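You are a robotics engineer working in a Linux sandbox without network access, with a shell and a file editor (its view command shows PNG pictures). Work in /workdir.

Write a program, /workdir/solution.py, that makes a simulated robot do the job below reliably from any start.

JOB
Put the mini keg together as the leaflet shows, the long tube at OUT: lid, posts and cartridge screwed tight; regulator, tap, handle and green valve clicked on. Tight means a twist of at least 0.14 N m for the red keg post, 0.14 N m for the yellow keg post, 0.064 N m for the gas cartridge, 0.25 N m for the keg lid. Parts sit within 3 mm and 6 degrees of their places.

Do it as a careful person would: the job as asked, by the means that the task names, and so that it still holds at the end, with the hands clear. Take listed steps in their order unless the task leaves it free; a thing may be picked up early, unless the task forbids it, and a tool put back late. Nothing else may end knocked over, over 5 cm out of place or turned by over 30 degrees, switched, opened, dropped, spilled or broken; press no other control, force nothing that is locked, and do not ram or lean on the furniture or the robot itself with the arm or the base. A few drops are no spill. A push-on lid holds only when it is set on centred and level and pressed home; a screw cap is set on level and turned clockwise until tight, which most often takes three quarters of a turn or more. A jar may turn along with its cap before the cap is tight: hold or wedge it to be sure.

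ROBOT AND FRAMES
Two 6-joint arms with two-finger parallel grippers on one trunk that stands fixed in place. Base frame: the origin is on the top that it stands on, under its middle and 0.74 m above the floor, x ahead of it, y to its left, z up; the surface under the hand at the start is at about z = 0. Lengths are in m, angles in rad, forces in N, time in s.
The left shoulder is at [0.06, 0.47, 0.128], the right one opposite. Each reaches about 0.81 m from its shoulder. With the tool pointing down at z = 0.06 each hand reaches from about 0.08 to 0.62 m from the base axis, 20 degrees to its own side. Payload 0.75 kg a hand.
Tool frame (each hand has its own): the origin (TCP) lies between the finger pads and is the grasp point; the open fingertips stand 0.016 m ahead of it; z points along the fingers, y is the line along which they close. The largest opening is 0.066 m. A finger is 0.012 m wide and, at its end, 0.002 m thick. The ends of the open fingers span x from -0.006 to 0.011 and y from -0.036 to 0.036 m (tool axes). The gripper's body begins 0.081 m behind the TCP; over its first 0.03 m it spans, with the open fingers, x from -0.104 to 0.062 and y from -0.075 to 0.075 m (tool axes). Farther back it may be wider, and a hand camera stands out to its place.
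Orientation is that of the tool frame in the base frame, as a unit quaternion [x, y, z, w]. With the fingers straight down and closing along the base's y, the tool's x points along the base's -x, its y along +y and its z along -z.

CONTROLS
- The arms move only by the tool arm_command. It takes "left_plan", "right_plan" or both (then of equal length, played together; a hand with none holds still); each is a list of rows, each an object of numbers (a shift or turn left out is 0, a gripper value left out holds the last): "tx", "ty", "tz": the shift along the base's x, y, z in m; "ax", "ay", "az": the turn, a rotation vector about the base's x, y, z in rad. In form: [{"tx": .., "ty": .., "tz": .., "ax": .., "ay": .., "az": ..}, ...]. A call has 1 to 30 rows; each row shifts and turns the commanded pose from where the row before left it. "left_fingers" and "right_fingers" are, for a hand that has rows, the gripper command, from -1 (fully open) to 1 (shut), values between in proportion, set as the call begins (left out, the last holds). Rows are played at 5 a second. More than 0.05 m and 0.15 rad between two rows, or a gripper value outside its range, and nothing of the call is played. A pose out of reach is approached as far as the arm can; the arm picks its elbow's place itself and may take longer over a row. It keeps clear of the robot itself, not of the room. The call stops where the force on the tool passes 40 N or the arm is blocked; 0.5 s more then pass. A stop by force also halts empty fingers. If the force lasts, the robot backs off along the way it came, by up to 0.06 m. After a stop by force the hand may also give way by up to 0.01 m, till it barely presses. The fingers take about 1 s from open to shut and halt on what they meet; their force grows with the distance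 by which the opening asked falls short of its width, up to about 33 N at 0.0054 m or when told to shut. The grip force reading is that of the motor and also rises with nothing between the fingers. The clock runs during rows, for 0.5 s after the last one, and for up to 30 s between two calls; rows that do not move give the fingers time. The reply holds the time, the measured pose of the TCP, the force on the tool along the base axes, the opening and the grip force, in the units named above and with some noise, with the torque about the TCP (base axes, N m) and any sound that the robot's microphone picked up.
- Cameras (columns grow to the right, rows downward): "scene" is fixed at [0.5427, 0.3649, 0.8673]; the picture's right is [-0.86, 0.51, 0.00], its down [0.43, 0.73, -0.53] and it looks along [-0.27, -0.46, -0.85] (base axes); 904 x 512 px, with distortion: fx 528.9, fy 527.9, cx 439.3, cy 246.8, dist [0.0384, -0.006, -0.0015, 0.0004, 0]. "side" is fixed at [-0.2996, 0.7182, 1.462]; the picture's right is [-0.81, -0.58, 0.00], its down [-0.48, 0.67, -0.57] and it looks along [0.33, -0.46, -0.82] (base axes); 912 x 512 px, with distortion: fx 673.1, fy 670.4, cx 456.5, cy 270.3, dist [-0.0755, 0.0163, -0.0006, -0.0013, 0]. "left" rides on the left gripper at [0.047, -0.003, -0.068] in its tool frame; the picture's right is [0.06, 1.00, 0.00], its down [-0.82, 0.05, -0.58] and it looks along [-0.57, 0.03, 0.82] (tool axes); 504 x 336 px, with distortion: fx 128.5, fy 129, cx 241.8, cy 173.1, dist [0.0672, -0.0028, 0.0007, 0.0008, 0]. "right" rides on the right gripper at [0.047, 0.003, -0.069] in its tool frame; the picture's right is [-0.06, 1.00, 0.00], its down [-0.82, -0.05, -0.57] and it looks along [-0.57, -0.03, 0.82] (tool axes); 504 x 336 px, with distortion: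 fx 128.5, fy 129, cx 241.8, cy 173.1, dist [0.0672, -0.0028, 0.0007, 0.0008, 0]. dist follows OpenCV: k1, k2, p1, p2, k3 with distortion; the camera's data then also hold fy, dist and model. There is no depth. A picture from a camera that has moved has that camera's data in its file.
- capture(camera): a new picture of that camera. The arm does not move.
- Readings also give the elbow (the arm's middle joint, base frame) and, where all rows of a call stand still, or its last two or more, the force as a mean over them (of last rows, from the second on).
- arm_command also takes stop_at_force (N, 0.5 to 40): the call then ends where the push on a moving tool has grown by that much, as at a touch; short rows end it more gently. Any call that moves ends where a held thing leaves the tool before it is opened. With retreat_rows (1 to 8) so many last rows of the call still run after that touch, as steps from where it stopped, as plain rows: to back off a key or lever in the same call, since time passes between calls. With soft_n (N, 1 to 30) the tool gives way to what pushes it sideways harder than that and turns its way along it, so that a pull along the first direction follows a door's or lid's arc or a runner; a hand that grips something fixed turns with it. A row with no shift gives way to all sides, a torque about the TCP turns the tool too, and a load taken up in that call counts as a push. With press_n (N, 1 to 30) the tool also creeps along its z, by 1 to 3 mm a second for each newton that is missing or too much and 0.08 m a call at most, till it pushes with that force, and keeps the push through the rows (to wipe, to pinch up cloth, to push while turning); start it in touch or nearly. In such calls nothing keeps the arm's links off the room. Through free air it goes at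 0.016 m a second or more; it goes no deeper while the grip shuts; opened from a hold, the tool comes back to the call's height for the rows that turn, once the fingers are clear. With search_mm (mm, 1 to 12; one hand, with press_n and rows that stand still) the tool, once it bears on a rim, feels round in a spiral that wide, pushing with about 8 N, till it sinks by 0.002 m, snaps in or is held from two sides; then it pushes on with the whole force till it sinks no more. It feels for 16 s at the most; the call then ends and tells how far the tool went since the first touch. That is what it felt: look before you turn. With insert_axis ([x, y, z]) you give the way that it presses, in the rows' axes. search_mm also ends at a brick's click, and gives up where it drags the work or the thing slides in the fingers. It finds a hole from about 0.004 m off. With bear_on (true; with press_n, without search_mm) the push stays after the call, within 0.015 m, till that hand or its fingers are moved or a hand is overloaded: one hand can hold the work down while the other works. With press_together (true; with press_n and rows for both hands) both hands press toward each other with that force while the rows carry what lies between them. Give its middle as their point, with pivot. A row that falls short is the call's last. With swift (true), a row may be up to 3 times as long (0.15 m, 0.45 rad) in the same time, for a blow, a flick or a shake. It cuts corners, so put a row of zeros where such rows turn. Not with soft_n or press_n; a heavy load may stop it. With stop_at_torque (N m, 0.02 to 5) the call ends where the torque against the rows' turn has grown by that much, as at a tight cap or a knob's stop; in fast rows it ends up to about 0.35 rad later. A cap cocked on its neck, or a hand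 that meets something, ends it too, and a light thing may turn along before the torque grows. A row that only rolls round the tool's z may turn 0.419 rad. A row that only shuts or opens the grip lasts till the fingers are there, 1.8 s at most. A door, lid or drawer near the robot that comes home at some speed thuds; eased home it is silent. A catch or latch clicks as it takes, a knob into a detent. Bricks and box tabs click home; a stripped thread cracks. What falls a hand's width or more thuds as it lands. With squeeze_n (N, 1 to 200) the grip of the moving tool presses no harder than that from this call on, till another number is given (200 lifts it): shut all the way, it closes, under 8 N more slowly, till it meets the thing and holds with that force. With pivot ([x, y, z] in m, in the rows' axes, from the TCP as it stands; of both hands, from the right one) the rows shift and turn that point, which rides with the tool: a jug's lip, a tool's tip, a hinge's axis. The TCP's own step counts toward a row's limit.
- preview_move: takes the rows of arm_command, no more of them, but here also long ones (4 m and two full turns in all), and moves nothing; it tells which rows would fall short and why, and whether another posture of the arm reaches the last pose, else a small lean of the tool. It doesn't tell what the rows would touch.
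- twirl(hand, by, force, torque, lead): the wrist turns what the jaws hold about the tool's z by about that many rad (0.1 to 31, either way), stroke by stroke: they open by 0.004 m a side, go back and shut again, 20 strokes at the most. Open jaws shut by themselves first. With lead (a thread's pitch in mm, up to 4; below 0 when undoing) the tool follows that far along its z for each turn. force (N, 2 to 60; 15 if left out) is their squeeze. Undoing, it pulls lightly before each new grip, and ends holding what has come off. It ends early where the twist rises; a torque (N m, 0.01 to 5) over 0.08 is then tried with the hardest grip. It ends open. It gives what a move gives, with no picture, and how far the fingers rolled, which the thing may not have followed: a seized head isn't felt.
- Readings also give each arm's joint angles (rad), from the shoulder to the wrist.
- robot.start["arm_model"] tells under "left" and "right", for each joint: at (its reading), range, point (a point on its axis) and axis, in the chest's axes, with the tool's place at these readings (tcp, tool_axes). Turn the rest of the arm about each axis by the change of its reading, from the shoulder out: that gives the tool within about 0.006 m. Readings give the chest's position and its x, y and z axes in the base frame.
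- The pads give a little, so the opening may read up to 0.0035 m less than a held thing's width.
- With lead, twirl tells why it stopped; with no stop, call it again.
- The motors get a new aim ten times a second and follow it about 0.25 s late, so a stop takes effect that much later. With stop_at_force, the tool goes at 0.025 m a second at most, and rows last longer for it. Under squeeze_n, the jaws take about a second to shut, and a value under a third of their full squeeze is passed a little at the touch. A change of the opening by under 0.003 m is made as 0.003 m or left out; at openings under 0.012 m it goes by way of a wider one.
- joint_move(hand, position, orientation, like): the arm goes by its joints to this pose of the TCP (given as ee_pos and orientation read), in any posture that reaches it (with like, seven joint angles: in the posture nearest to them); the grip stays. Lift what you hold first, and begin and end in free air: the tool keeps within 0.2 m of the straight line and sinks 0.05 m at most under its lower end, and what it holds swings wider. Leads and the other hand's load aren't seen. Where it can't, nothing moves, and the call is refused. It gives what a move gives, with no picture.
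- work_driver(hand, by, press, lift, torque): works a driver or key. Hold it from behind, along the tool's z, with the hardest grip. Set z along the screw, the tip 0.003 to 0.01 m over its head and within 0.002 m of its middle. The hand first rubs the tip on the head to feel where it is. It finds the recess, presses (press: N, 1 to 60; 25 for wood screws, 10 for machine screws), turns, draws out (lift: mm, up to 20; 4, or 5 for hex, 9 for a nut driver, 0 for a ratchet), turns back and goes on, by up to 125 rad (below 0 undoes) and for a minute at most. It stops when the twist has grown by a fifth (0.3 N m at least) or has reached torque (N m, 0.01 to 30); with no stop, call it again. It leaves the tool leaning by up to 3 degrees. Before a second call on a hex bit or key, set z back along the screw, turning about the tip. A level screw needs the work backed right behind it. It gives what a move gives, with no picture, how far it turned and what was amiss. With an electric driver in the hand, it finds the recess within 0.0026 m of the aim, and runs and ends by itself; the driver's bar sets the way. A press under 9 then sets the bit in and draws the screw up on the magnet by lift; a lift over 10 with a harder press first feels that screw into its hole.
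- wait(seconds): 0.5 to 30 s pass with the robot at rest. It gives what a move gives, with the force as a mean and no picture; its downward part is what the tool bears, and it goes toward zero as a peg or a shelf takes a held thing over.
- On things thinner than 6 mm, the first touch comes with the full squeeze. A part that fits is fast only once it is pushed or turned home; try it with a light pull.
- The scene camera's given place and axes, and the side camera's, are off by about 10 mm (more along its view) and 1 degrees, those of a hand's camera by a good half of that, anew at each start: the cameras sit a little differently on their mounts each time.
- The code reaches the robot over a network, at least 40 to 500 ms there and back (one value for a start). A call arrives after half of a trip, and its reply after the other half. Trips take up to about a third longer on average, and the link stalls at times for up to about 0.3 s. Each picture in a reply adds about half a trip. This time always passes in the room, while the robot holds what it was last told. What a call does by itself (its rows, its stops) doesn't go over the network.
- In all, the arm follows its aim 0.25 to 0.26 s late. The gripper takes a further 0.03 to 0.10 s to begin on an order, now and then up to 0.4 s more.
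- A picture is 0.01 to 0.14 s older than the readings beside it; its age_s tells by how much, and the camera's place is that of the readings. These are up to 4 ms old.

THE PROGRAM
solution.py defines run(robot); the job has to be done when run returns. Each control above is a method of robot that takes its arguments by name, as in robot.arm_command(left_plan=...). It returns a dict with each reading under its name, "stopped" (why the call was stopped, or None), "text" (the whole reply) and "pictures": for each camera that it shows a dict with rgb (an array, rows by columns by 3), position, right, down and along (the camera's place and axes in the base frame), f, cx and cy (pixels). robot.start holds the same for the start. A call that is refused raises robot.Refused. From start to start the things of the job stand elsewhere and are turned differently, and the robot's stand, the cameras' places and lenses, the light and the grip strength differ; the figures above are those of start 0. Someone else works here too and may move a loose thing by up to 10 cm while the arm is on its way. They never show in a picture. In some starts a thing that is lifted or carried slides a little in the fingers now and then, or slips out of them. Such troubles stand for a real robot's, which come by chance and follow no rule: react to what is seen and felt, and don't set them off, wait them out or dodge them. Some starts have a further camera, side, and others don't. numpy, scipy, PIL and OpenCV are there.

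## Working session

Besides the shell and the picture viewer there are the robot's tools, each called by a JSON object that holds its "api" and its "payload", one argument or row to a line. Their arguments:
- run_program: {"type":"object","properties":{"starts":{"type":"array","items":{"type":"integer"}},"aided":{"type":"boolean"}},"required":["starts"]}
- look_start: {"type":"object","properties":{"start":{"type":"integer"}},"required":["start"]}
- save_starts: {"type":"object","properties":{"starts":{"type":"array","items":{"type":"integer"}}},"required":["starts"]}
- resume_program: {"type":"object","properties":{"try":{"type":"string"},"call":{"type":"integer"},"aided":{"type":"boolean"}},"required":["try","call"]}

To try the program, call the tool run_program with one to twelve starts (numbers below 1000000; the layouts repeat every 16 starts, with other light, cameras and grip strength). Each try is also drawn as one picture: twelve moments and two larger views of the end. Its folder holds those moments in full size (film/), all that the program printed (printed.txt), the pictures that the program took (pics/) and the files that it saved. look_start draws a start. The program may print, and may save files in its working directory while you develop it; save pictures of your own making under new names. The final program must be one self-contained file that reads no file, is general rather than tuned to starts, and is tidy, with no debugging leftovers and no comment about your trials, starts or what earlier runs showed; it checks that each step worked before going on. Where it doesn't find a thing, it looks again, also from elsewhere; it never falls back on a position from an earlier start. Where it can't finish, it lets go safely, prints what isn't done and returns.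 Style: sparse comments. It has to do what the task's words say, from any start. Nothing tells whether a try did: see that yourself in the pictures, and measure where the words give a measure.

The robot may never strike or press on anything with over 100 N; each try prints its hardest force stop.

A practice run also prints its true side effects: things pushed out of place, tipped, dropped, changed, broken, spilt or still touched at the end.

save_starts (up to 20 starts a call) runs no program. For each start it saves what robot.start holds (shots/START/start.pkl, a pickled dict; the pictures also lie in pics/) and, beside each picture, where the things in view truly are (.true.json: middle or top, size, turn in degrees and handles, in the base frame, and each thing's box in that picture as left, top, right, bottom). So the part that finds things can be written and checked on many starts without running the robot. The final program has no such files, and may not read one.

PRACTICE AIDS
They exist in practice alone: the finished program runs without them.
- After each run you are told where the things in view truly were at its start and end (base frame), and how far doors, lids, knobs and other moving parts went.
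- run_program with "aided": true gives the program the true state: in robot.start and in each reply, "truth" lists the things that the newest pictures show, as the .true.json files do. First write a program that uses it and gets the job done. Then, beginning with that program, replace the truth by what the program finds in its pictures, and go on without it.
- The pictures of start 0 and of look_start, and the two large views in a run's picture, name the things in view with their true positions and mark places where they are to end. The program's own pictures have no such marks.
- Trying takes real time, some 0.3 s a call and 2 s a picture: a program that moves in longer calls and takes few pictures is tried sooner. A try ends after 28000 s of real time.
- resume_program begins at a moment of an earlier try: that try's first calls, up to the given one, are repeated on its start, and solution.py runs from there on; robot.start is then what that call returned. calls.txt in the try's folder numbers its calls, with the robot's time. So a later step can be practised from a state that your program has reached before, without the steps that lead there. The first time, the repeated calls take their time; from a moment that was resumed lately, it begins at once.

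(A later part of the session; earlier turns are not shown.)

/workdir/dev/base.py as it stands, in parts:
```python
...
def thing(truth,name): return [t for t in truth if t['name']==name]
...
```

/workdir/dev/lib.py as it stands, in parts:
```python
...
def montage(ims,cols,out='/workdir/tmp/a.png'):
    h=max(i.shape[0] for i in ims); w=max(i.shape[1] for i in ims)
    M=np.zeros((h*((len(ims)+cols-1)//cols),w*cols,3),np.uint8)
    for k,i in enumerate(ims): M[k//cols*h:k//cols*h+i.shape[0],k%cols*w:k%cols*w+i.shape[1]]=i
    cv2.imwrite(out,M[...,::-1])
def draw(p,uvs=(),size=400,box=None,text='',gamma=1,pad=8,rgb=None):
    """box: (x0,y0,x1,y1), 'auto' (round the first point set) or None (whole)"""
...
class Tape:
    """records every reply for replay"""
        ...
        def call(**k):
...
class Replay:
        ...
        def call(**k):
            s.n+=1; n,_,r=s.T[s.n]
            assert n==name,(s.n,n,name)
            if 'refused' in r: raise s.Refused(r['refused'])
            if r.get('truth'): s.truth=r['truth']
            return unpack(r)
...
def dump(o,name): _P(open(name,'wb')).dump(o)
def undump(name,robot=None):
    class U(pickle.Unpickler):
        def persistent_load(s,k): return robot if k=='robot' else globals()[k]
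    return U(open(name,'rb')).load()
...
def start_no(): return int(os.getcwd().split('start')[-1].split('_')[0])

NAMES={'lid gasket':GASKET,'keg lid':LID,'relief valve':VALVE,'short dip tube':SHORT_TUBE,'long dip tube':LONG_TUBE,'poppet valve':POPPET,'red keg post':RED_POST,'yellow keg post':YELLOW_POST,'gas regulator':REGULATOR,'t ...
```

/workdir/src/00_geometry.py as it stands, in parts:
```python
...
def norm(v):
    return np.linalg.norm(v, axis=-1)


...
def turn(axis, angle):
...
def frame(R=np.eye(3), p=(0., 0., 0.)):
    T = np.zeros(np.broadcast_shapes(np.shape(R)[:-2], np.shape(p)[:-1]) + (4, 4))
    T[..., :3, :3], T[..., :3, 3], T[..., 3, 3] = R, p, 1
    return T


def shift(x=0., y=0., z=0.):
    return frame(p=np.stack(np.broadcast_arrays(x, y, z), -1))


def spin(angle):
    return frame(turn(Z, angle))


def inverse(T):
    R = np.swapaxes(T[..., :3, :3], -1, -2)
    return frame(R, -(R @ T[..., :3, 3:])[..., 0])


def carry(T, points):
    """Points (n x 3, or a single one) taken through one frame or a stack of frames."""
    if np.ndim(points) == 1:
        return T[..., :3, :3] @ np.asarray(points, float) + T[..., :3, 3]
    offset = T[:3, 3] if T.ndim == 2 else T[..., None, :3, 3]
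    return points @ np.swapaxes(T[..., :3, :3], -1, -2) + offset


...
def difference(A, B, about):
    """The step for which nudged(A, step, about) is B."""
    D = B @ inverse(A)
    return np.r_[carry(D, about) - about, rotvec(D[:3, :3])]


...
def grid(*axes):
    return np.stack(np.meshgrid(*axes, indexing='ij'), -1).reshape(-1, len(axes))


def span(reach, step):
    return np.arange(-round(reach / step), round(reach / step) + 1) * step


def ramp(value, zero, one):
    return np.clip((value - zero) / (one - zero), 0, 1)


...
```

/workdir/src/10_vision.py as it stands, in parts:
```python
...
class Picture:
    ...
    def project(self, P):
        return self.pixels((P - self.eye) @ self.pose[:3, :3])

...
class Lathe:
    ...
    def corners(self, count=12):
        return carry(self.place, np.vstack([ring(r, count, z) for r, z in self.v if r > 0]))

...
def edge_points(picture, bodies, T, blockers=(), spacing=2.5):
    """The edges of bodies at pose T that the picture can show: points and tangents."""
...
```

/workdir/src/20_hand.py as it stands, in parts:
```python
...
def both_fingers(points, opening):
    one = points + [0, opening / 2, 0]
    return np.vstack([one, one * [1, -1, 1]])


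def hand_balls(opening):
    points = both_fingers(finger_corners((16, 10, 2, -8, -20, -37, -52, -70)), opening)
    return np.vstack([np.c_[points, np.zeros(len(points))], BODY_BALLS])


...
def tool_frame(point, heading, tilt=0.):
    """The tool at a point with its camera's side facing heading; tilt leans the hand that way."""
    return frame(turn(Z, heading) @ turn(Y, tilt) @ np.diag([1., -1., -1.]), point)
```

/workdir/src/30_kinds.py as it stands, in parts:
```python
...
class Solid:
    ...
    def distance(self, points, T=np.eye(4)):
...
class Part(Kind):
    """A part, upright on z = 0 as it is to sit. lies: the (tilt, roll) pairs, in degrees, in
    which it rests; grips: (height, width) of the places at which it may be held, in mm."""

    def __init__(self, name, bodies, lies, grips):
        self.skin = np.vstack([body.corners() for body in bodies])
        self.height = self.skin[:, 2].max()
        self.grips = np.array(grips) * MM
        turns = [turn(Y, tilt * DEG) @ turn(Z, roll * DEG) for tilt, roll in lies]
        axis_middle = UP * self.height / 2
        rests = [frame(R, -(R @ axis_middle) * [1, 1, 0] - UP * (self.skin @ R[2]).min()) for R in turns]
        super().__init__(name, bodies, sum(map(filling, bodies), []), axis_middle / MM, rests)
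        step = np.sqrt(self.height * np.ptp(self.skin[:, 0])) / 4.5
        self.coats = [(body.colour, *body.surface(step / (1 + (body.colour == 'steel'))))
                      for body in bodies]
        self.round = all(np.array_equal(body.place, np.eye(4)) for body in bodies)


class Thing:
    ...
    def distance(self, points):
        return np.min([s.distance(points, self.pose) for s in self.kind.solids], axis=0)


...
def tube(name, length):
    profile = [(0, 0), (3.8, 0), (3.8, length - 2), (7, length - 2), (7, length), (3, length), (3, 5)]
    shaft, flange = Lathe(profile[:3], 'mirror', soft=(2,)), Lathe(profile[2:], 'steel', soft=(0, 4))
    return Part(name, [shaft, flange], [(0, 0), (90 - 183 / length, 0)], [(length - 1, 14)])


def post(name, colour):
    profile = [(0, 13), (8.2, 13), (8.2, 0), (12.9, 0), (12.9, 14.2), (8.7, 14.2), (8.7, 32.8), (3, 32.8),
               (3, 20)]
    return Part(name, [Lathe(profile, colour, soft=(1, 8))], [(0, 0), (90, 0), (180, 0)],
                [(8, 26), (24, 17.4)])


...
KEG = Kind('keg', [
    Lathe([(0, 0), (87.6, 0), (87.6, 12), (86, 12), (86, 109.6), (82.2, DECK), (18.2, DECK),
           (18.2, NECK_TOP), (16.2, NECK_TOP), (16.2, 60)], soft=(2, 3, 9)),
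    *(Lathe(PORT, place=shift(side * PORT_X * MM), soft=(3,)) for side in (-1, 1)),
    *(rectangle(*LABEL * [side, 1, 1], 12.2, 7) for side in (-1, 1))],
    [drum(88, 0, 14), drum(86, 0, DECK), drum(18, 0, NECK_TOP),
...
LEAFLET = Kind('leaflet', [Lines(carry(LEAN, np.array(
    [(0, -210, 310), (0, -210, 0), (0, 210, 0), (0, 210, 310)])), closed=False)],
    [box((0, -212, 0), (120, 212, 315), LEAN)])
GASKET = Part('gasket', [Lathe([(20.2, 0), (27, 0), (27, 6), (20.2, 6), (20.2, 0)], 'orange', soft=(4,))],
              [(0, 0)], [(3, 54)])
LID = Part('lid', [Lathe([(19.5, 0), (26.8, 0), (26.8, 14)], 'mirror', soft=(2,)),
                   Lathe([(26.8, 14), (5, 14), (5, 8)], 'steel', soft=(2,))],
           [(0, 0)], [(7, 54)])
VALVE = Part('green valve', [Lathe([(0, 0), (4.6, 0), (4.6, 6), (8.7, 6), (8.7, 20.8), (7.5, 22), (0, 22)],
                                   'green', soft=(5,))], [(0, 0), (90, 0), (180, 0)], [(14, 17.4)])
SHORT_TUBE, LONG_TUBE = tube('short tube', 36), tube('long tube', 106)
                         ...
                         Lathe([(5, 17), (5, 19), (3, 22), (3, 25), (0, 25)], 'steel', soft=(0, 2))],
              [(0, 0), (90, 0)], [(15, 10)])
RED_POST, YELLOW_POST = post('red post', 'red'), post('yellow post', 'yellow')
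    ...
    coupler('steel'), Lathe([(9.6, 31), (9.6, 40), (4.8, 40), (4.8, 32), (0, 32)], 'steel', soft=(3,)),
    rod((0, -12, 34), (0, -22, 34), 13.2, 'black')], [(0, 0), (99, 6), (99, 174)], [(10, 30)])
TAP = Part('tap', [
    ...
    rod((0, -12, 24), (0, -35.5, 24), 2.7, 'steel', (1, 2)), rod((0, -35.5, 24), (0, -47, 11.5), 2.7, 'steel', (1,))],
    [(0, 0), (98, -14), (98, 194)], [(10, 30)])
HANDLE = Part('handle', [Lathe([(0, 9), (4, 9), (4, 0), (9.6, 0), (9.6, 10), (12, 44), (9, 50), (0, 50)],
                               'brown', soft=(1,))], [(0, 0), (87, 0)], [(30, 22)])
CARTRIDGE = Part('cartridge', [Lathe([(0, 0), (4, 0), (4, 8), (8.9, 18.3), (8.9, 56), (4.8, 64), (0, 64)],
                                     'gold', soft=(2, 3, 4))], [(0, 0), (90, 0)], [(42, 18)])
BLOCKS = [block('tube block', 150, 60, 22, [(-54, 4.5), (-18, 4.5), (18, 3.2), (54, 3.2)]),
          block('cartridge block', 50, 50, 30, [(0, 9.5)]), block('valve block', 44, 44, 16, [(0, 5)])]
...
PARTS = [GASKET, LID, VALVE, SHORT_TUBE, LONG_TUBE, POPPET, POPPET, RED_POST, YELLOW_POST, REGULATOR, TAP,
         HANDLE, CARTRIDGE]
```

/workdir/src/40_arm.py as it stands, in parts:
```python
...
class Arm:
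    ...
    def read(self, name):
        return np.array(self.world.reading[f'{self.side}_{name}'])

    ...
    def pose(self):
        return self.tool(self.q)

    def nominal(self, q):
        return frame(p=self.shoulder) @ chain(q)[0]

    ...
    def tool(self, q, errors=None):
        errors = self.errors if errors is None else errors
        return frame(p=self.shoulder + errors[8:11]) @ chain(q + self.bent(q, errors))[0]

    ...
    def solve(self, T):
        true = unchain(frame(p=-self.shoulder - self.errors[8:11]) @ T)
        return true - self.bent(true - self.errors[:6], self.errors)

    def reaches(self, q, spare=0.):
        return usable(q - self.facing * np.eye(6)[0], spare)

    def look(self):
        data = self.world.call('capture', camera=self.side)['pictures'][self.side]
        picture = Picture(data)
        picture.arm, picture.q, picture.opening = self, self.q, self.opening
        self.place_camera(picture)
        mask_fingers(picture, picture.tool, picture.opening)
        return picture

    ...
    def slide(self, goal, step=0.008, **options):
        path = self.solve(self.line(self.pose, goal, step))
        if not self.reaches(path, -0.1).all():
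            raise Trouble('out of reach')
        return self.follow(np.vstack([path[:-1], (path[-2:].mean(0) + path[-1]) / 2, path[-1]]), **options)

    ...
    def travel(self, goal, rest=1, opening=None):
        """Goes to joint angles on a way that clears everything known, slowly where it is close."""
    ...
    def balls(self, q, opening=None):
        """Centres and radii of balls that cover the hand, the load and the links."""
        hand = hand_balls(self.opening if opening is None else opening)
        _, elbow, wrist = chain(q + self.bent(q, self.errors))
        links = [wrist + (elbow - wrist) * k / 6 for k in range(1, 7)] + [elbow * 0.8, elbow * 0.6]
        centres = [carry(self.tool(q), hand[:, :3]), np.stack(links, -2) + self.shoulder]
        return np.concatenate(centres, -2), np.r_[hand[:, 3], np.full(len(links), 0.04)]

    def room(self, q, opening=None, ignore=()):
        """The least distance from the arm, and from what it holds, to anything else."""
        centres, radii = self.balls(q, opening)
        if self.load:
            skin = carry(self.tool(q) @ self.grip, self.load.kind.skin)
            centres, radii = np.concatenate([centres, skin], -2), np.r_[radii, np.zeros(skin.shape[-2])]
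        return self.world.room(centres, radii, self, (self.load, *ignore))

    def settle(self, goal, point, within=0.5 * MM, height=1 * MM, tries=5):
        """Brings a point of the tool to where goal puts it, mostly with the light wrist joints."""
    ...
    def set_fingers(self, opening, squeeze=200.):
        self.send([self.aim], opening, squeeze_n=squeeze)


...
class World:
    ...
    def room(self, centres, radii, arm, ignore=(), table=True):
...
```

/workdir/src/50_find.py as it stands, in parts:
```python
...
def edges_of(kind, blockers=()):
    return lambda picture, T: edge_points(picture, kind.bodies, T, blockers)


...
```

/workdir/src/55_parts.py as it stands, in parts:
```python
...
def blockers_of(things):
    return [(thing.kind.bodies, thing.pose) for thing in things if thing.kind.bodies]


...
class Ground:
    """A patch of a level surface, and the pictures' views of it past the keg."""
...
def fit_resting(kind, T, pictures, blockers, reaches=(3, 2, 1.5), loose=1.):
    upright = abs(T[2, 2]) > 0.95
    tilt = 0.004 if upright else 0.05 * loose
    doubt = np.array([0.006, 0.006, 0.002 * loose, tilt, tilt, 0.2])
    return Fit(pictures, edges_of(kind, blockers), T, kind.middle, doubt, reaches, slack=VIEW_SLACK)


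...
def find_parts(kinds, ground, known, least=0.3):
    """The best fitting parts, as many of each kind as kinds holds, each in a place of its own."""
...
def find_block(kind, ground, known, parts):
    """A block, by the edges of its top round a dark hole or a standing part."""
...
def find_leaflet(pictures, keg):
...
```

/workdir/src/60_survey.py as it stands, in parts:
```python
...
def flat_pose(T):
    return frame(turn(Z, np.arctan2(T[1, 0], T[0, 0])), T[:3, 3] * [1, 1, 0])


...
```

View /workdir/tmp/a.png

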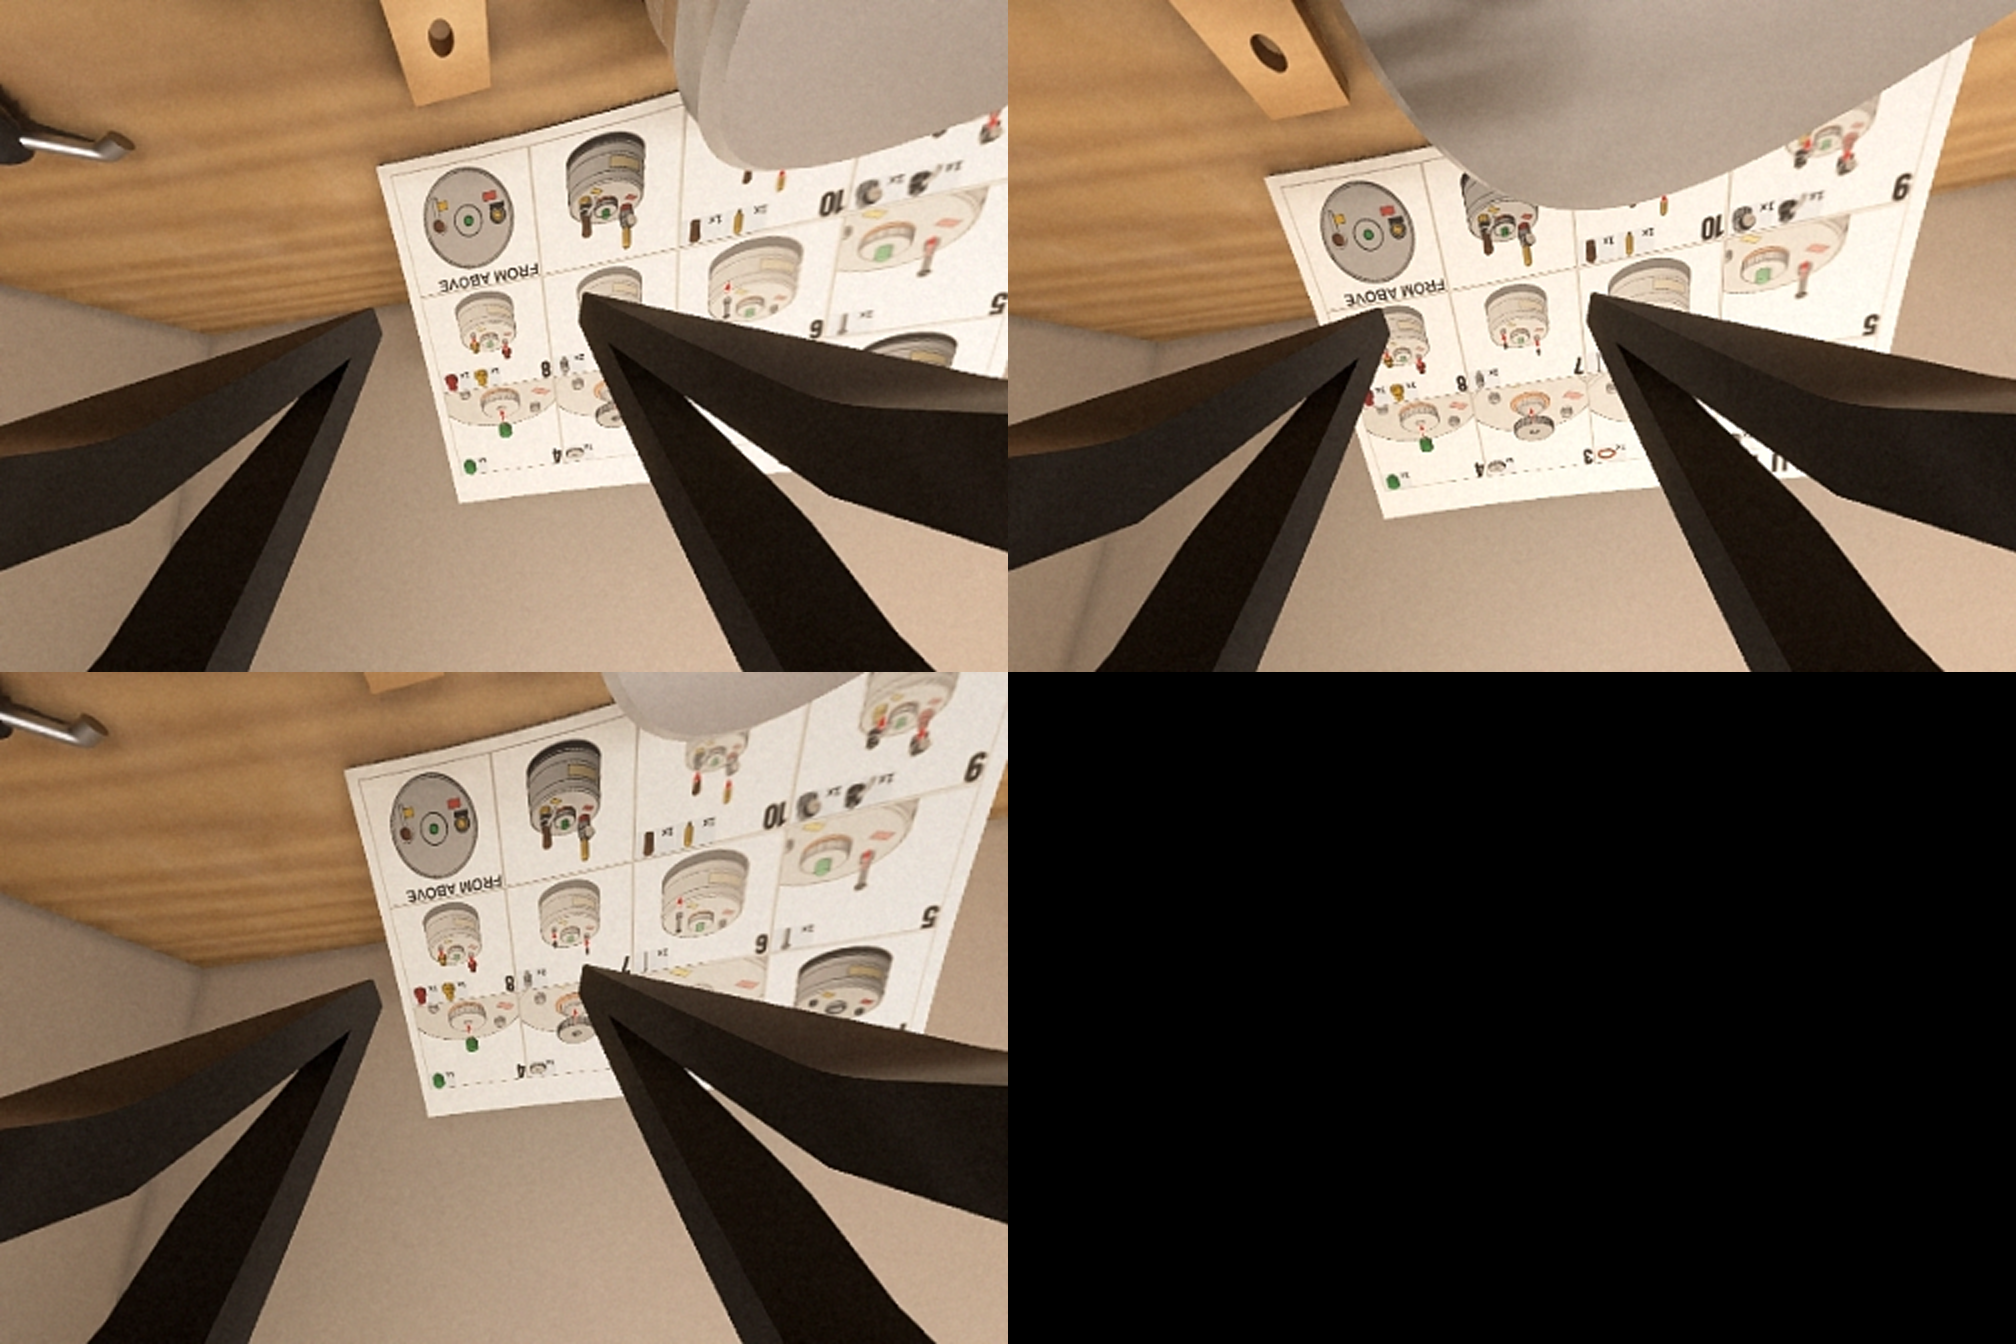

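```bash
cd /workdir; python3 - <<'E'
import sys; sys.path.insert(0,'/workdir/dev')
from lib import *
fs=sorted(glob.glob('runs/005_start1/my/*leaf*.png'))
ims=[]
for f,(x,y) in zip(fs,[(200,70),(150,75),(185,65)]):
    im=cv2.imread(f)[...,::-1][y:y+85,x:x+135][::-1,::-1]
    ims.append(cv2.resize(im,None,fx=6,fy=6,interpolation=cv2.INTER_CUBIC))
montage(ims,2)
E
```

```text
(no output)
```

View /workdir/tmp/a.png

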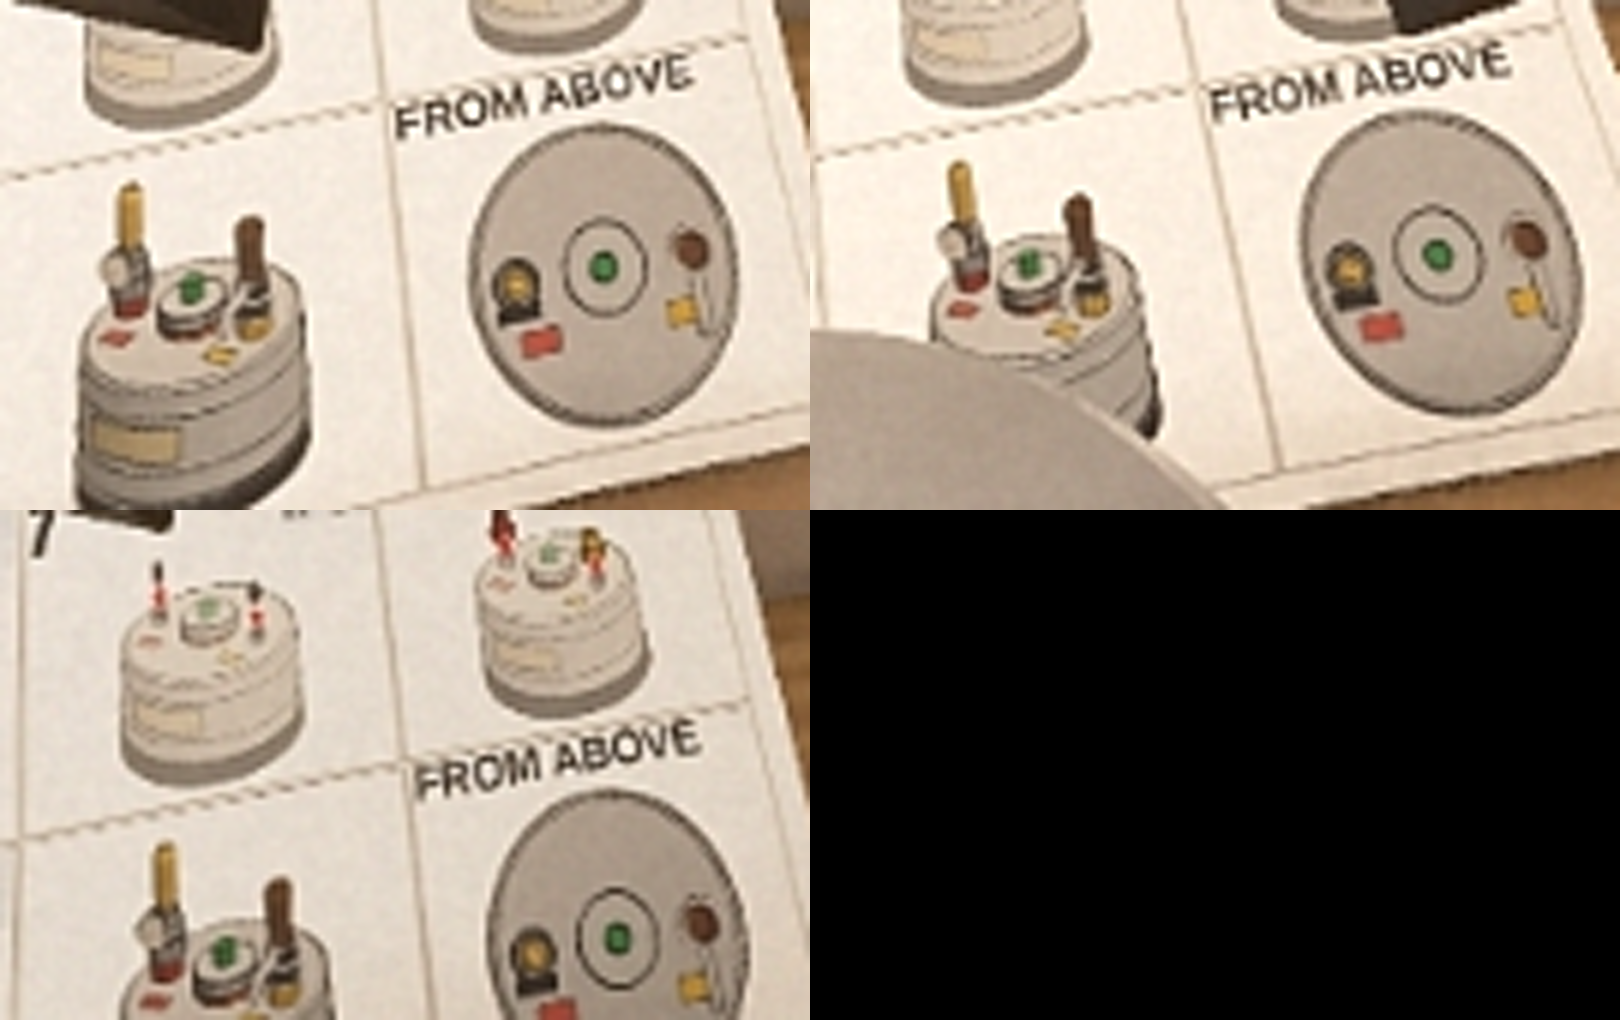

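```bash
cd /workdir; python3 - <<'E'
import re
s=open('src/30_kinds.py').read()
s=s.replace('''    which it rests; grips: (height, width) of the places at which it may be held, in mm."""''','''    which it rests; grips: (height, width, middle's y) of the places at which it may be held, in mm."""''')
s=s.replace("[(length - 1, 14)])","[(length - 1, 14, 0), (length - 17, 7.6, 0)])")
s=s.replace("[(8, 26), (24, 17.4)])","[(9, 25.8, 0), (25, 17.4, 0)])")
s=s.replace("[(3, 54)])","[(3.5, 54, 0)])").replace("[(7, 54)])","[(9, 53.6, 0)])").replace("[(14, 17.4)])","[(16, 17.4, 0)])")
s=s.replace("[(15, 10)])","[(15, 10, 0)])")
s=s.replace("(99, 174)], [(10, 30)])","(99, 174)], [(11, 30, 0), (26, 25, 0), (27, 34.5, -4.75)])")
s=s.replace("(98, 194)], [(10, 30)])","(98, 194)], [(11, 30, 0), (26, 25, 0)])")
s=s.replace("[(30, 22)])","[(40, 23.6, 0)])").replace("[(42, 18)])","[(36, 17.8, 0), (50, 17.8, 0)])")
open('src/30_kinds.py','w').write(s)
E
cat > src/70_plan.py <<'E'
# ---------------------------------------------------------------- choosing grasps

HEADINGS = np.arange(24) * 15 * DEG
LEANS = span(75, 7.5) * DEG
DEPTHS = np.array([13.5, 11., 8.]) * MM
PAD = np.array([(TIP[0] / MM + x, 0.2 + 0.097 * (16 - z), z) for z in np.arange(16, -30, -2.5)
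                for x in np.linspace(-4.5 - 0.36 * (16 - z), 5 + 0.2 * (16 - z), 7)]) * MM
BACK_OFF = 0.028


class Grasps:
    """All ways to hold a kind of part, by grip, heading, lean and depth."""

    def __init__(self, kind):
        index = grid(*(np.arange(len(a)) for a in (kind.grips, HEADINGS, LEANS, DEPTHS)))
        self.shape = tuple(index.max(0) + 1)
        height, width, aside = kind.grips[index[:, 0]].T
        self.lean, self.depth = LEANS[index[:, 2]], DEPTHS[index[:, 3]]
        self.width, self.point = width, np.stack([0 * aside, aside, height], 1)
        self.tool = tool_frame(self.point, HEADINGS[index[:, 1]], self.lean) @ shift(-TIP[0], 0, -self.depth)
        self.opening = np.minimum(width + 0.014, WIDE)
        part, free = Thing(kind, np.eye(4)), np.zeros(len(index))
        for w in np.unique(width):
            own = width == w
            pads = carry(self.tool[own], both_fingers(PAD, w))
            body = carry(self.tool[own], BODY_BALLS[:, :3])
            free[own] = np.minimum(part.distance(pads).min(1), (part.distance(body) - BODY_BALLS[:, 3]).min(1))
        self.fits = (free > -0.3 * MM) & ((aside == 0) | (index[:, 1] % 12 == 0))
        self.cost = 0.5 * (self.depth - DEPTHS[-1]) / (DEPTHS[0] - DEPTHS[-1])


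@functools.lru_cache(None)
def grasps_of(kind):
    return Grasps(kind)


def posture_cost(arm, q):
    """Grows near the ends of the joints' ranges and with the arm stretched out."""
    spare = np.minimum(q - arm.facing * np.eye(6)[0] - JOINT_LOW, JOINT_HIGH - q + arm.facing * np.eye(6)[0])
    return 3 * ramp(spare.min(-1), 0.25, 0) ** 2 + 0.3 * np.abs(q[..., 3])


def access_cost(arm, tools, openings, ways, ignore):
    """How awkward it is to have the hand at these frames and to shift it by each of the ways."""
    stops = np.array([tools] + [frame(p=way) @ tools for way in ways])
    q = arm.solve(stops)
    cost = np.where(arm.reaches(q).all(0), posture_cost(arm, q).max(0), np.inf)
    for opening in np.unique(openings):
        own = np.flatnonzero(np.isfinite(cost) & (openings == opening))
        if len(own):
            centres, radii = arm.balls(q[:, own], opening)
            tips = norm(hand_balls(0)[:, :3] - TIP) < 0.02
            tips = np.r_[tips, np.zeros(len(radii) - len(tips), bool)]
            near, far = (arm.world.room(centres[:, :, k], radii[k], arm, ignore).min(0) for k in (tips, ~tips))
            cost[own] += np.where((near > 0.3 * MM) & (far > 2 * MM),
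                                  4 * ramp(near, 2.5 * MM, 0) ** 2 + 6 * ramp(far, 14 * MM, 0) ** 2, np.inf)
    return cost


def pick_costs(arm, part):
    grasps = grasps_of(part.kind)
    tools = part.pose @ grasps.tool
    cost = np.full(len(tools), np.inf)
    own = grasps.fits & (tools[:, 2, 2] < -0.15) & (np.abs(tools[:, 2, 1]) < 0.55)
    rise = UP * (0.035 if part.pose[2, 2] > 0.95 and part.pose[2, 3] > 2 * MM else 0.015)
    cost[own] = (access_cost(arm, tools[own], grasps.opening[own], [-BACK_OFF * tools[own, :3, 2], rise], [part])
                 + grasps.cost[own] + 4 * np.abs(tools[own, 2, 1]))
    return cost.reshape(grasps.shape)


def place_costs(arm, kind, seat, rise, ignore=()):
    """By the hand's heading at the seat, whichever way the part is turned there."""
    grasps = grasps_of(kind)
    tools = seat @ frame(p=-grasps.point * [1, 1, 0]) @ grasps.tool
    cost = access_cost(arm, tools, grasps.width + 0.008, [-BACK_OFF * tools[:, :3, 2], UP * rise], ignore)
    return (cost + 1.5 * grasps.lean ** 2).reshape(grasps.shape)


class Plan:
    """The best way for one arm to take a part to a seat, at which it is turned by yaw."""

    def __init__(self, arm, pick, place, kind, yaw_cost):
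        steps = np.arange(len(HEADINGS))
        total = pick[:, :, None] + place[:, None] + yaw_cost[steps - steps[:, None]][..., None, None]
        grip, taken, put, lean, depth = np.unravel_index(total.argmin(), total.shape)
        grasps = grasps_of(kind)
        k = np.ravel_multi_index((grip, taken, lean, depth), grasps.shape)
        self.arm, self.cost, self.yaw = arm, total.min(), HEADINGS[put - taken]
        self.tool, self.point, self.lean = grasps.tool[k], grasps.point[k], grasps.lean[k]
        self.width, self.opening, self.depth = grasps.width[k], grasps.opening[k], grasps.depth[k]
E
cat > tmp/mk_scene.py <<'E'
# scenes with true poses (from detections where right) for offline planning
import sys; sys.path.insert(0,'/workdir/dev')
from lib import *
for s in map(int,sys.argv[1:]):
    S=undump(f'runs/010_start{s}/state.pkl'); keg=S['keg']; pics=S['pics']; w=S['w']
    leaf=Thing(LEAFLET,find_leaflet(pics,keg).pose)
    G=Ground(pics,WORK_LOW,WORK_HIGH,keg=keg); known=[w.things[0],keg,leaf]
    parts=find_parts(PARTS,G,known,0.1)
    bl=[]
    for k in BLOCKS: bl.append(find_block(k,G,known+bl,parts))
    w.things=known+bl+parts
    dump(dict(w=w,keg=keg,parts=parts,n=S['n'],guesses=G.guesses),f'tmp/scene{s}.pkl')
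E
(python3 tmp/mk_scene.py 16 18 19 21 22 24 & python3 tmp/mk_scene.py 25 26 28 29 30 31; wait); ls tmp/scene*
```

```text
tmp/scene16.pkl
tmp/scene18.pkl
tmp/scene19.pkl
tmp/scene21.pkl
tmp/scene22.pkl
tmp/scene24.pkl
tmp/scene25.pkl
tmp/scene26.pkl
tmp/scene28.pkl
tmp/scene29.pkl
tmp/scene30.pkl
tmp/scene31.pkl
```

```bash
cd /workdir; cat > tmp/p1.py <<'E'
import sys; sys.path.insert(0,'/workdir/dev')
from lib import *
SE=[(GASKET,0,114,15),(LID,0,120,15),(VALVE,0,128,15),(SHORT_TUBE,-58,90,40),(LONG_TUBE,58,20,110),(POPPET,-58,120,15),(POPPET,58,120,15),(RED_POST,-58,116,35),(YELLOW_POST,58,116,35),(REGULATOR,-58,131,25),(TAP,58,131,25),(CARTRIDGE,-58,163,15),(HANDLE,58,162,15)]
for s in map(int,sys.argv[1:]):
    S=undump(f'tmp/scene{s}.pkl'); w=S['w']; keg=S['keg']; parts=S['parts']; t0=time.time(); out=[]
    for kind,x,z,rise in SE:
        p=[p for p in parts if p.kind is kind]
        if not p: out.append(kind.name+' MISSING'); continue
        p=p[0]; parts.remove(p); seat=keg.pose@shift(x*MM,0,z*MM)
        yc=np.where(HEADINGS==0,0,0 if kind.round else 3.)
        lift=0.025 if 'tube' in kind.name else 0
        plans=[Plan(a,pick_costs(a,p),place_costs(a,kind,shift(z=lift)@seat,rise*MM-lift,[p]),kind,yc) for a in w.arms]
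        b=min(plans,key=lambda p:p.cost)
        out.append(f'{kind.name[:4]} {b.arm.side[0]}{b.cost:.1f} b{b.lean/DEG:.0f} h{b.point[2]*1e3:.0f}'+('' if kind.round else f' y{b.yaw/DEG:.0f}'))
        p.pose=seat
    d=[norm((carry(keg.pose,np.array([x,0,0]))-w.arms[0].shoulder)[:2]) for x in (-.058,.058)]
    print(s%16,'IN/OUT',np.round(d,3),round(time.time()-t0),' | '.join(out))
E
(python3 tmp/p1.py 16 18 19 21 22 24 > tmp/o1 2>&1 & python3 tmp/p1.py 25 26 28 29 30 31 >tmp/o2 2>&1; wait); cat tmp/o1 tmp/o2
```

```text
0 IN/OUT [0.532 0.434] 20 gask r3.5 b0 h4 | lid r0.3 b0 h9 | gree r1.3 b15 h16 | shor l0.0 b7 h35 | long l1.2 b45 h105 | popp l0.0 b-7 h15 | popp l0.5 b30 h15 | red  l11.0 b-75 h9 | yell r1.1 b-38 h25 | regu l6.5 b-75 h11 y135 | tap r5.3 b-68 h11 y0 | cart r0.1 b15 h50 | hand r1.9 b60 h40
2 IN/OUT [0.546 0.452] 15 gask r2.1 b0 h4 | lid r0.5 b-15 h9 | gree rinf b-75 h16 | shor l0.0 b7 h35 | long l0.8 b38 h105 | popp l0.0 b0 h15 | popp l0.7 b30 h15 | red  l1.8 b-52 h25 | yell r1.4 b-45 h25 | regu l5.3 b-45 h27 y225 | tap r2.9 b-52 h11 y0 | cart l2.2 b-52 h36 | hand l3.1 b-52 h40
3 IN/OUT [0.49  0.392] 19 gask r2.1 b0 h4 | lid r0.3 b0 h9 | gree r0.5 b7 h16 | shor l0.1 b15 h35 | long r1.1 b45 h105 | popp r0.5 b7 h15 | popp r0.2 b-15 h15 | red  r4.1 b-75 h25 | yell r0.0 b0 h25 | regu l5.3 b-45 h27 y225 | tap r3.2 b60 h11 y0 | cart l3.3 b-75 h36 | hand r1.2 b-38 h40
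5 IN/OUT [0.499 0.4  ] 20 gask r1.9 b0 h4 | lid r0.3 b0 h9 | gree r0.2 b0 h16 | shor l0.0 b-7 h35 | long l1.2 b45 h105 | popp l0.0 b-7 h15 | popp r0.1 b15 h15 | red  l4.5 b-75 h25 | yell r3.0 b-75 h25 | regu r15.3 b-75 h11 y255 | tap r6.6 b-75 h11 y0 | cart r0.0 b7 h50 | hand rinf b-75 h40
6 IN/OUT [0.509 0.419] 19 gask r1.9 b0 h4 | lid r0.2 b0 h9 | gree r2.8 b60 h16 | shor l0.1 b15 h35 | long r1.4 b45 h105 | popp r0.0 b0 h15 | popp r1.0 b-30 h15 | red  l2.5 b-68 h25 | yell r4.0 b-75 h25 | regu r8.2 b-75 h11 y210 | tap r4.1 b-60 h11 y0 | cart r0.0 b7 h50 | hand r1.4 b-45 h40
8 IN/OUT [0.523 0.422] 16 gask r2.1 b0 h4 | lid r0.3 b0 h9 | gree l1.2 b-30 h16 | shor l0.0 b0 h35 | long l0.8 b38 h105 | popp l0.0 b0 h15 | popp l0.6 b-30 h15 | red  l2.8 b60 h9 | yell r2.7 b45 h25 | regu l5.3 b-52 h27 y135 | tap r3.1 b-52 h11 y0 | cart l2.3 b60 h36 | hand r1.0 b-38 h40
9 IN/OUT [0.504 0.41 ] 17 gask r6.2 b0 h4 | lid r0.3 b0 h9 | gree r5.3 b68 h16 | shor l0.3 b22 h35 | long l1.7 b52 h105 | popp l0.3 b22 h15 | popp r1.4 b22 h15 | red  rinf b-75 h9 | yell r1.2 b-38 h25 | regu r7.9 b-75 h11 y270 | tap r3.3 b-68 h11 y0 | cart l1.8 b-45 h36 | hand rinf b-75 h40
10 IN/OUT [0.557 0.458] 14 gask r3.6 b0 h4 | lid r0.3 b7 h9 | gree rinf b-75 h16 | shor l1.3 b45 h35 | long l1.2 b45 h105 | popp r0.0 b-7 h15 | popp l0.9 b38 h15 | red  r1.5 b-45 h25 | yell r1.9 b-45 h9 | regu r2.5 b-45 h27 y0 | tap r3.1 b-68 h11 y0 | cart l3.2 b-68 h36 | hand r1.2 b-38 h40
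12 IN/OUT [0.504 0.41 ] 19 gask r3.2 b0 h4 | lid r0.3 b0 h9 | gree rinf b-75 h16 | shor l0.0 b7 h35 | long l1.1 b45 h105 | popp r0.1 b7 h15 | popp r0.0 b7 h15 | red  l2.8 b-52 h9 | yell r2.9 b-75 h25 | regu l7.6 b-60 h11 y90 | tap r3.0 b-52 h11 y0 | cart l3.3 b-75 h36 | hand r1.0 b45 h40
13 IN/OUT [0.533 0.429] 18 gask r2.1 b0 h4 | lid r0.3 b0 h9 | gree r1.9 b52 h16 | shor l0.0 b7 h35 | long l0.8 b38 h105 | popp r0.5 b15 h15 | popp r0.1 b7 h15 | red  l2.1 b-60 h25 | yell r2.7 b-68 h25 | regu l5.4 b-52 h27 y285 | tap r2.8 b-52 h11 y0 | cart l3.3 b-75 h36 | hand r3.7 b-75 h40
14 IN/OUT [0.553 0.455] 17 gask r1.9 b0 h4 | lid r0.3 b0 h9 | gree r0.4 b-7 h16 | shor l0.2 b15 h35 | long l1.1 b45 h105 | popp l0.1 b-7 h15 | popp l4.8 b-75 h15 | red  l3.7 b-52 h25 | yell r3.3 b-75 h25 | regu r6.1 b-68 h11 y255 | tap r3.3 b-68 h11 y0 | cart l0.2 b-15 h36 | hand r2.2 b-45 h40
15 IN/OUT [0.494 0.388] 19 gask r4.6 b0 h4 | lid r0.3 b-7 h9 | gree r0.2 b0 h16 | shor l0.0 b0 h35 | long l0.8 b38 h105 | popp l0.0 b0 h15 | popp l0.6 b-30 h15 | red  l6.5 b75 h25 | yell r1.6 b52 h25 | regu l5.9 b-68 h27 y120 | tap r3.0 b-52 h11 y0 | cart l2.4 b-60 h36 | hand rinf b-75 h40
```

```bash
cd /workdir; cat > src/80_handle.py <<'E'
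# ---------------------------------------------------------------- handling parts

def note(*words):
    pass


def shown(name, picture, *fits):
    pass


class Bench:
    """The keg, the parts on it and those still on the table."""

    def __init__(self, world, keg):
        self.world, self.keg, self.seated = world, keg, []

    def near(self, point, without=(), reach=0.15):
        return [t for t in self.world.things if t not in without and t.distance(point) < reach]

    def sight_keg(self, picture, point):
        """The keg's pose as this picture shows it, best near a point of the keg."""
        things = [(self.keg, np.eye(4))] + [(part, part.seat) for part in self.seated]
        arm = picture.arm
        held = [(arm.load.kind.bodies, picture.tool @ arm.grip)] if arm.load else []

        def edges(picture, T):
            found = [edge_points(picture, thing.kind.bodies, T @ seat,
                                 held + [(o.kind.bodies, T @ s) for o, s in things if o is not thing],
                                 2.5 if thing is not self.keg else 4) for thing, seat in things]
            return np.vstack([P for P, _ in found]), np.vstack([t for _, t in found])

        doubt = np.array([0.004, 0.004, 0.002, 0.01, 0.01, 0.03])
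        return Fit([picture], edges, self.keg.pose, point, doubt, (5, 3, 2, 1.5), slack=(0, 0))

    def move_keg(self, T):
        self.keg.pose = flat_pose(T)
        for part in self.seated:
            part.pose = self.keg.pose @ part.seat

    def sight_load(self, picture, plan, wide=True):
        arm = picture.arm
        T = picture.tool @ arm.grip
        doubt = np.array([0.0015, 0.0004, 0.0015, 0.04, 0.08, 0.03])
        blockers = blockers_of(self.near(T[:3, 3], [arm.load], 0.03))
        return Fit([picture], edges_of(arm.load.kind, blockers), T, plan.point, doubt,
                   (4, 3, 2, 1.5) if wide else (2, 1.5), picture.tool[:3, :3], slack=(0, 0))

    def pick(self, part, plan):
        arm, pictures = plan.arm, []
        blockers = blockers_of(self.near(part.middle, [part], 0.05))
        goal = part.pose @ plan.tool
        arm.travel(arm.solve(goal @ shift(z=-BACK_OFF)), 2, plan.opening)
        for back in (0.009, 0):
            pictures.append(arm.look())
            fit = fit_resting(part.kind, part.pose, pictures, blockers, (4, 3, 2, 1.5))
            shown('pick', pictures[-1], (part.kind, fit.pose))
            note('pick fit', fit.score, difference(part.pose, fit.pose, part.middle) * 1e3)
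            part.pose = fit.pose
            goal = part.pose @ plan.tool
            if not back:
                arm.settle(goal @ shift(z=-0.009), TIP, 0.7 * MM, 2 * MM, 2)
            arm.slide(goal @ shift(z=-back), rest=2)
        miss = arm.settle(goal, TIP, 0.7 * MM, 1 * MM, 2)
        arm.set_fingers(0, part.kind.squeeze)
        grip = inverse(arm.pose) @ part.pose
        arm.load, arm.grip = part, shift(y=-carry(grip, plan.point)[1]) @ grip
        note('shut', miss * 1e3, arm.opening * 1e3, plan.width * 1e3, arm.read('grasp_force'))
        arm.slide(shift(z=0.035) @ goal, rest=2)
        picture = arm.look()
        fit = self.sight_load(picture, plan)
        shown('held', picture, (part.kind, fit.pose))
        note('held', fit.score, arm.opening * 1e3, difference(arm.grip, inverse(picture.tool) @ fit.pose, TIP) * 1e3)
        arm.grip = inverse(picture.tool) @ fit.pose

    def aim(self, plan, seat, height, wide=False):
        """Looks at the held part and the keg; gives the tool frame that has the part over its seat."""
        arm = plan.arm
        picture = arm.look()
        load = self.sight_load(picture, plan, wide)
        note('load', load.score, difference(arm.grip, inverse(picture.tool) @ load.pose, TIP) * 1e3, load.spread * 1e3)
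        arm.grip = inverse(picture.tool) @ load.pose
        keg = self.sight_keg(picture, seat[:3, 3])
        note('keg', keg.score, difference(self.keg.pose, keg.pose, keg.about) * 1e3, keg.spread * 1e3)
        shown('aim', picture, (arm.load.kind, load.pose), (KEG, keg.pose))
        self.move_keg(keg.pose)
        return keg.pose @ seat @ shift(z=height) @ inverse(arm.grip)

    def hover(self, plan, seat, height):
        arm = plan.arm
        arm.travel(arm.solve(self.keg.pose @ seat @ shift(z=height + 0.012) @ inverse(arm.grip)), 2)
        arm.slide(self.aim(plan, seat, height + 0.004, True), rest=2)
        goal = self.aim(plan, seat, height)
        foot = arm.grip[:3, 3]
        miss = arm.settle(goal, foot, 0.35 * MM, 1.5 * MM)
        note('hover', miss * 1e3)
        return goal

    def let_go(self, plan, seat):
        arm, part = plan.arm, plan.arm.load
        arm.set_fingers(min(plan.width + 0.008, WIDE))
        arm.load, part.seat, part.pose = None, seat, self.keg.pose @ seat
        self.seated.append(part)
        arm.slide(arm.pose @ shift(z=-BACK_OFF), rest=2)
E
python3 - <<'E'
s=open('/workdir/src/30_kinds.py').read()
s=s.replace("    def __init__(self, name, bodies, lies, grips):\n","    def __init__(self, name, bodies, lies, grips, squeeze=200.):\n        self.squeeze = squeeze\n")
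s=s.replace("[(3.5, 54, 0)])","[(3.5, 54, 0)], 5.)")
open('/workdir/src/30_kinds.py','w').write(s)
E
cat >> dev/lib.py <<'E'

# ---- debugging hooks
SHOWN=[0]; ROBOT=[None]
def note(*words):
    out=[]
    for x in words:
        if isinstance(x,np.ndarray) and x.ndim: out.append('['+' '.join(f'{v:.1f}' for v in x.ravel())+']')
        elif isinstance(x,(float,np.floating,np.ndarray)): out.append(f'{float(x):.2f}')
        else: out.append(str(x))
    open('log.txt','a').write(f'{getattr(ROBOT[0],"n",0):4} '+' '.join(out)+'\n')
def shown(name,picture,*fits):
    os.makedirs('my',exist_ok=True); SHOWN[0]+=1
    uvs=[picture.project(edge_points(picture,k.bodies,T,spacing=4)[0]) for k,T in fits]
    k,T=fits[0]; u=picture.project(carry(T,k.skin if hasattr(k,'skin') else KEG.bodies[0].corners())); lo,hi=u.min(0),u.max(0); r=max((hi-lo).max()/2+14,32); c=(lo+hi)/2; box=np.r_[c-r,c+r]
    n=getattr(ROBOT[0],"n",0)
    im=np.hstack([draw(picture,(),300,box,f'{n} {name}'),draw(picture,uvs,300,box)])
    cv2.imwrite(f'my/{n:04}_{name}.png',im[...,::-1])
def truth_of(kind,near=None):
    tr=[t for t in getattr(ROBOT[0],'truth',[]) if NAMES.get(t['name']) is kind or (kind is KEG and t['name']=='mini keg')]
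    if near is not None: tr.sort(key=lambda t:norm(near-t['centre']))
    return tr[0] if tr else None
def say_truth(kind,near=None):
    t=truth_of(kind,near); k=truth_of(KEG)
    if t and k:
        rel=turn(Z,-k['yaw']*DEG)@(np.array(t['centre'])-[*k['centre'][:2],0])
        note('TRUTH',kind.name,rel*1e3,'yaw',t['yaw'],'tilt',t['tilt'],'keg',np.array(k['centre'])*1e3,k['yaw'],k['tilt'],{a:b for a,b in t.items() if a not in('name','centre','size','yaw','tilt','box','foot_top_z')} or '')
    else: note('TRUTH none',kind.name,t)
E
cat > dev/sheet.py <<'E'
import sys; sys.path.insert(0,'/workdir/dev')
from lib import *
# usage: sheet.py rundir [from [to [pattern]]]
run=glob.glob('/workdir/runs/'+sys.argv[1]+'*')[0]; a=int(sys.argv[2]) if len(sys.argv)>2 else 0; b=int(sys.argv[3]) if len(sys.argv)>3 else 99999
fs=[f for f in sorted(glob.glob(run+'/my/*'+(sys.argv[4] if len(sys.argv)>4 else '')+'*.png')) if a<=int(os.path.basename(f)[:4])<=b][:15]
montage([cv2.imread(f)[...,::-1] for f in fs],3 if len(fs)>4 else 2); print(len(fs))
E
cat > solution.py <<'E'
import sys; sys.path.insert(0,'/workdir/dev')
from lib import *
def run(robot):
    robot=ROBOT[0]=Tape(robot)
    S=undump(f'/workdir/tmp/scene{start_no()}.pkl',robot); w=S['w']; w.reading=robot.start; robot.n=S['n']; keg=S['keg']; parts=S['parts']
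    B=Bench(w,keg); get=lambda k:[p for p in parts if p.kind is k][0]
    for kind,z,rim in ((GASKET,114,12),(LID,120,6)):
        p=get(kind); seat=shift(z=z*MM)
        plan=min([Plan(a,pick_costs(a,p),place_costs(a,kind,keg.pose@seat,0.02,[p]),kind,HEADINGS*0) for a in w.arms],key=lambda p:p.cost)
        arm=plan.arm; seat=seat@spin(plan.yaw); note(kind.name,arm.side,plan.cost,plan.lean/DEG,plan.depth*1e3)
        B.pick(p,plan); say_truth(kind)
        goal=B.hover(plan,seat,(rim+3)*MM)
        B.aim(plan,seat,0); say_truth(kind)
        low=shift(z=-(rim+3)*MM)@goal
        arm.slide(low,step=0.004,rest=2); note('down',difference(low,arm.pose,arm.pose[:3,3])*1e3,arm.read('wrist_force'))
        B.aim(plan,seat,0); say_truth(kind)
        if kind is LID:
            for k in range(2):
                r=w.call('twirl',hand=arm.side,by=6.3,force=20,torque=0.35,lead=3); note(r['text'])
                B.aim(plan,seat,0); say_truth(kind)
            arm.aim=arm.nominal(arm.q)
        B.let_go(plan,seat)
        pic=arm.look(); shown('after',pic,(kind,p.pose)); say_truth(kind)
    dump(dict(w=w,keg=keg,parts=parts,B=B,n=robot.n),'state.pkl')
E
python3 -c "
import sys; sys.path.insert(0,'dev')
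from lib import *
print([(s,undump(f'tmp/scene{s}.pkl')['n']) for s in (16,18,19,21,22,24,25,26,28,29,30,31)])"; tail -3 runs/010_start24/calls.txt
```

```text
[(16, 91), (18, 97), (19, 91), (21, 96), (22, 94), (24, 90), (25, 99), (26, 97), (28, 92), (29, 92), (30, 100), (31, 95)]
88 161.9 s capture
89 168.5 s arm_command
90 169.3 s arm_command
```

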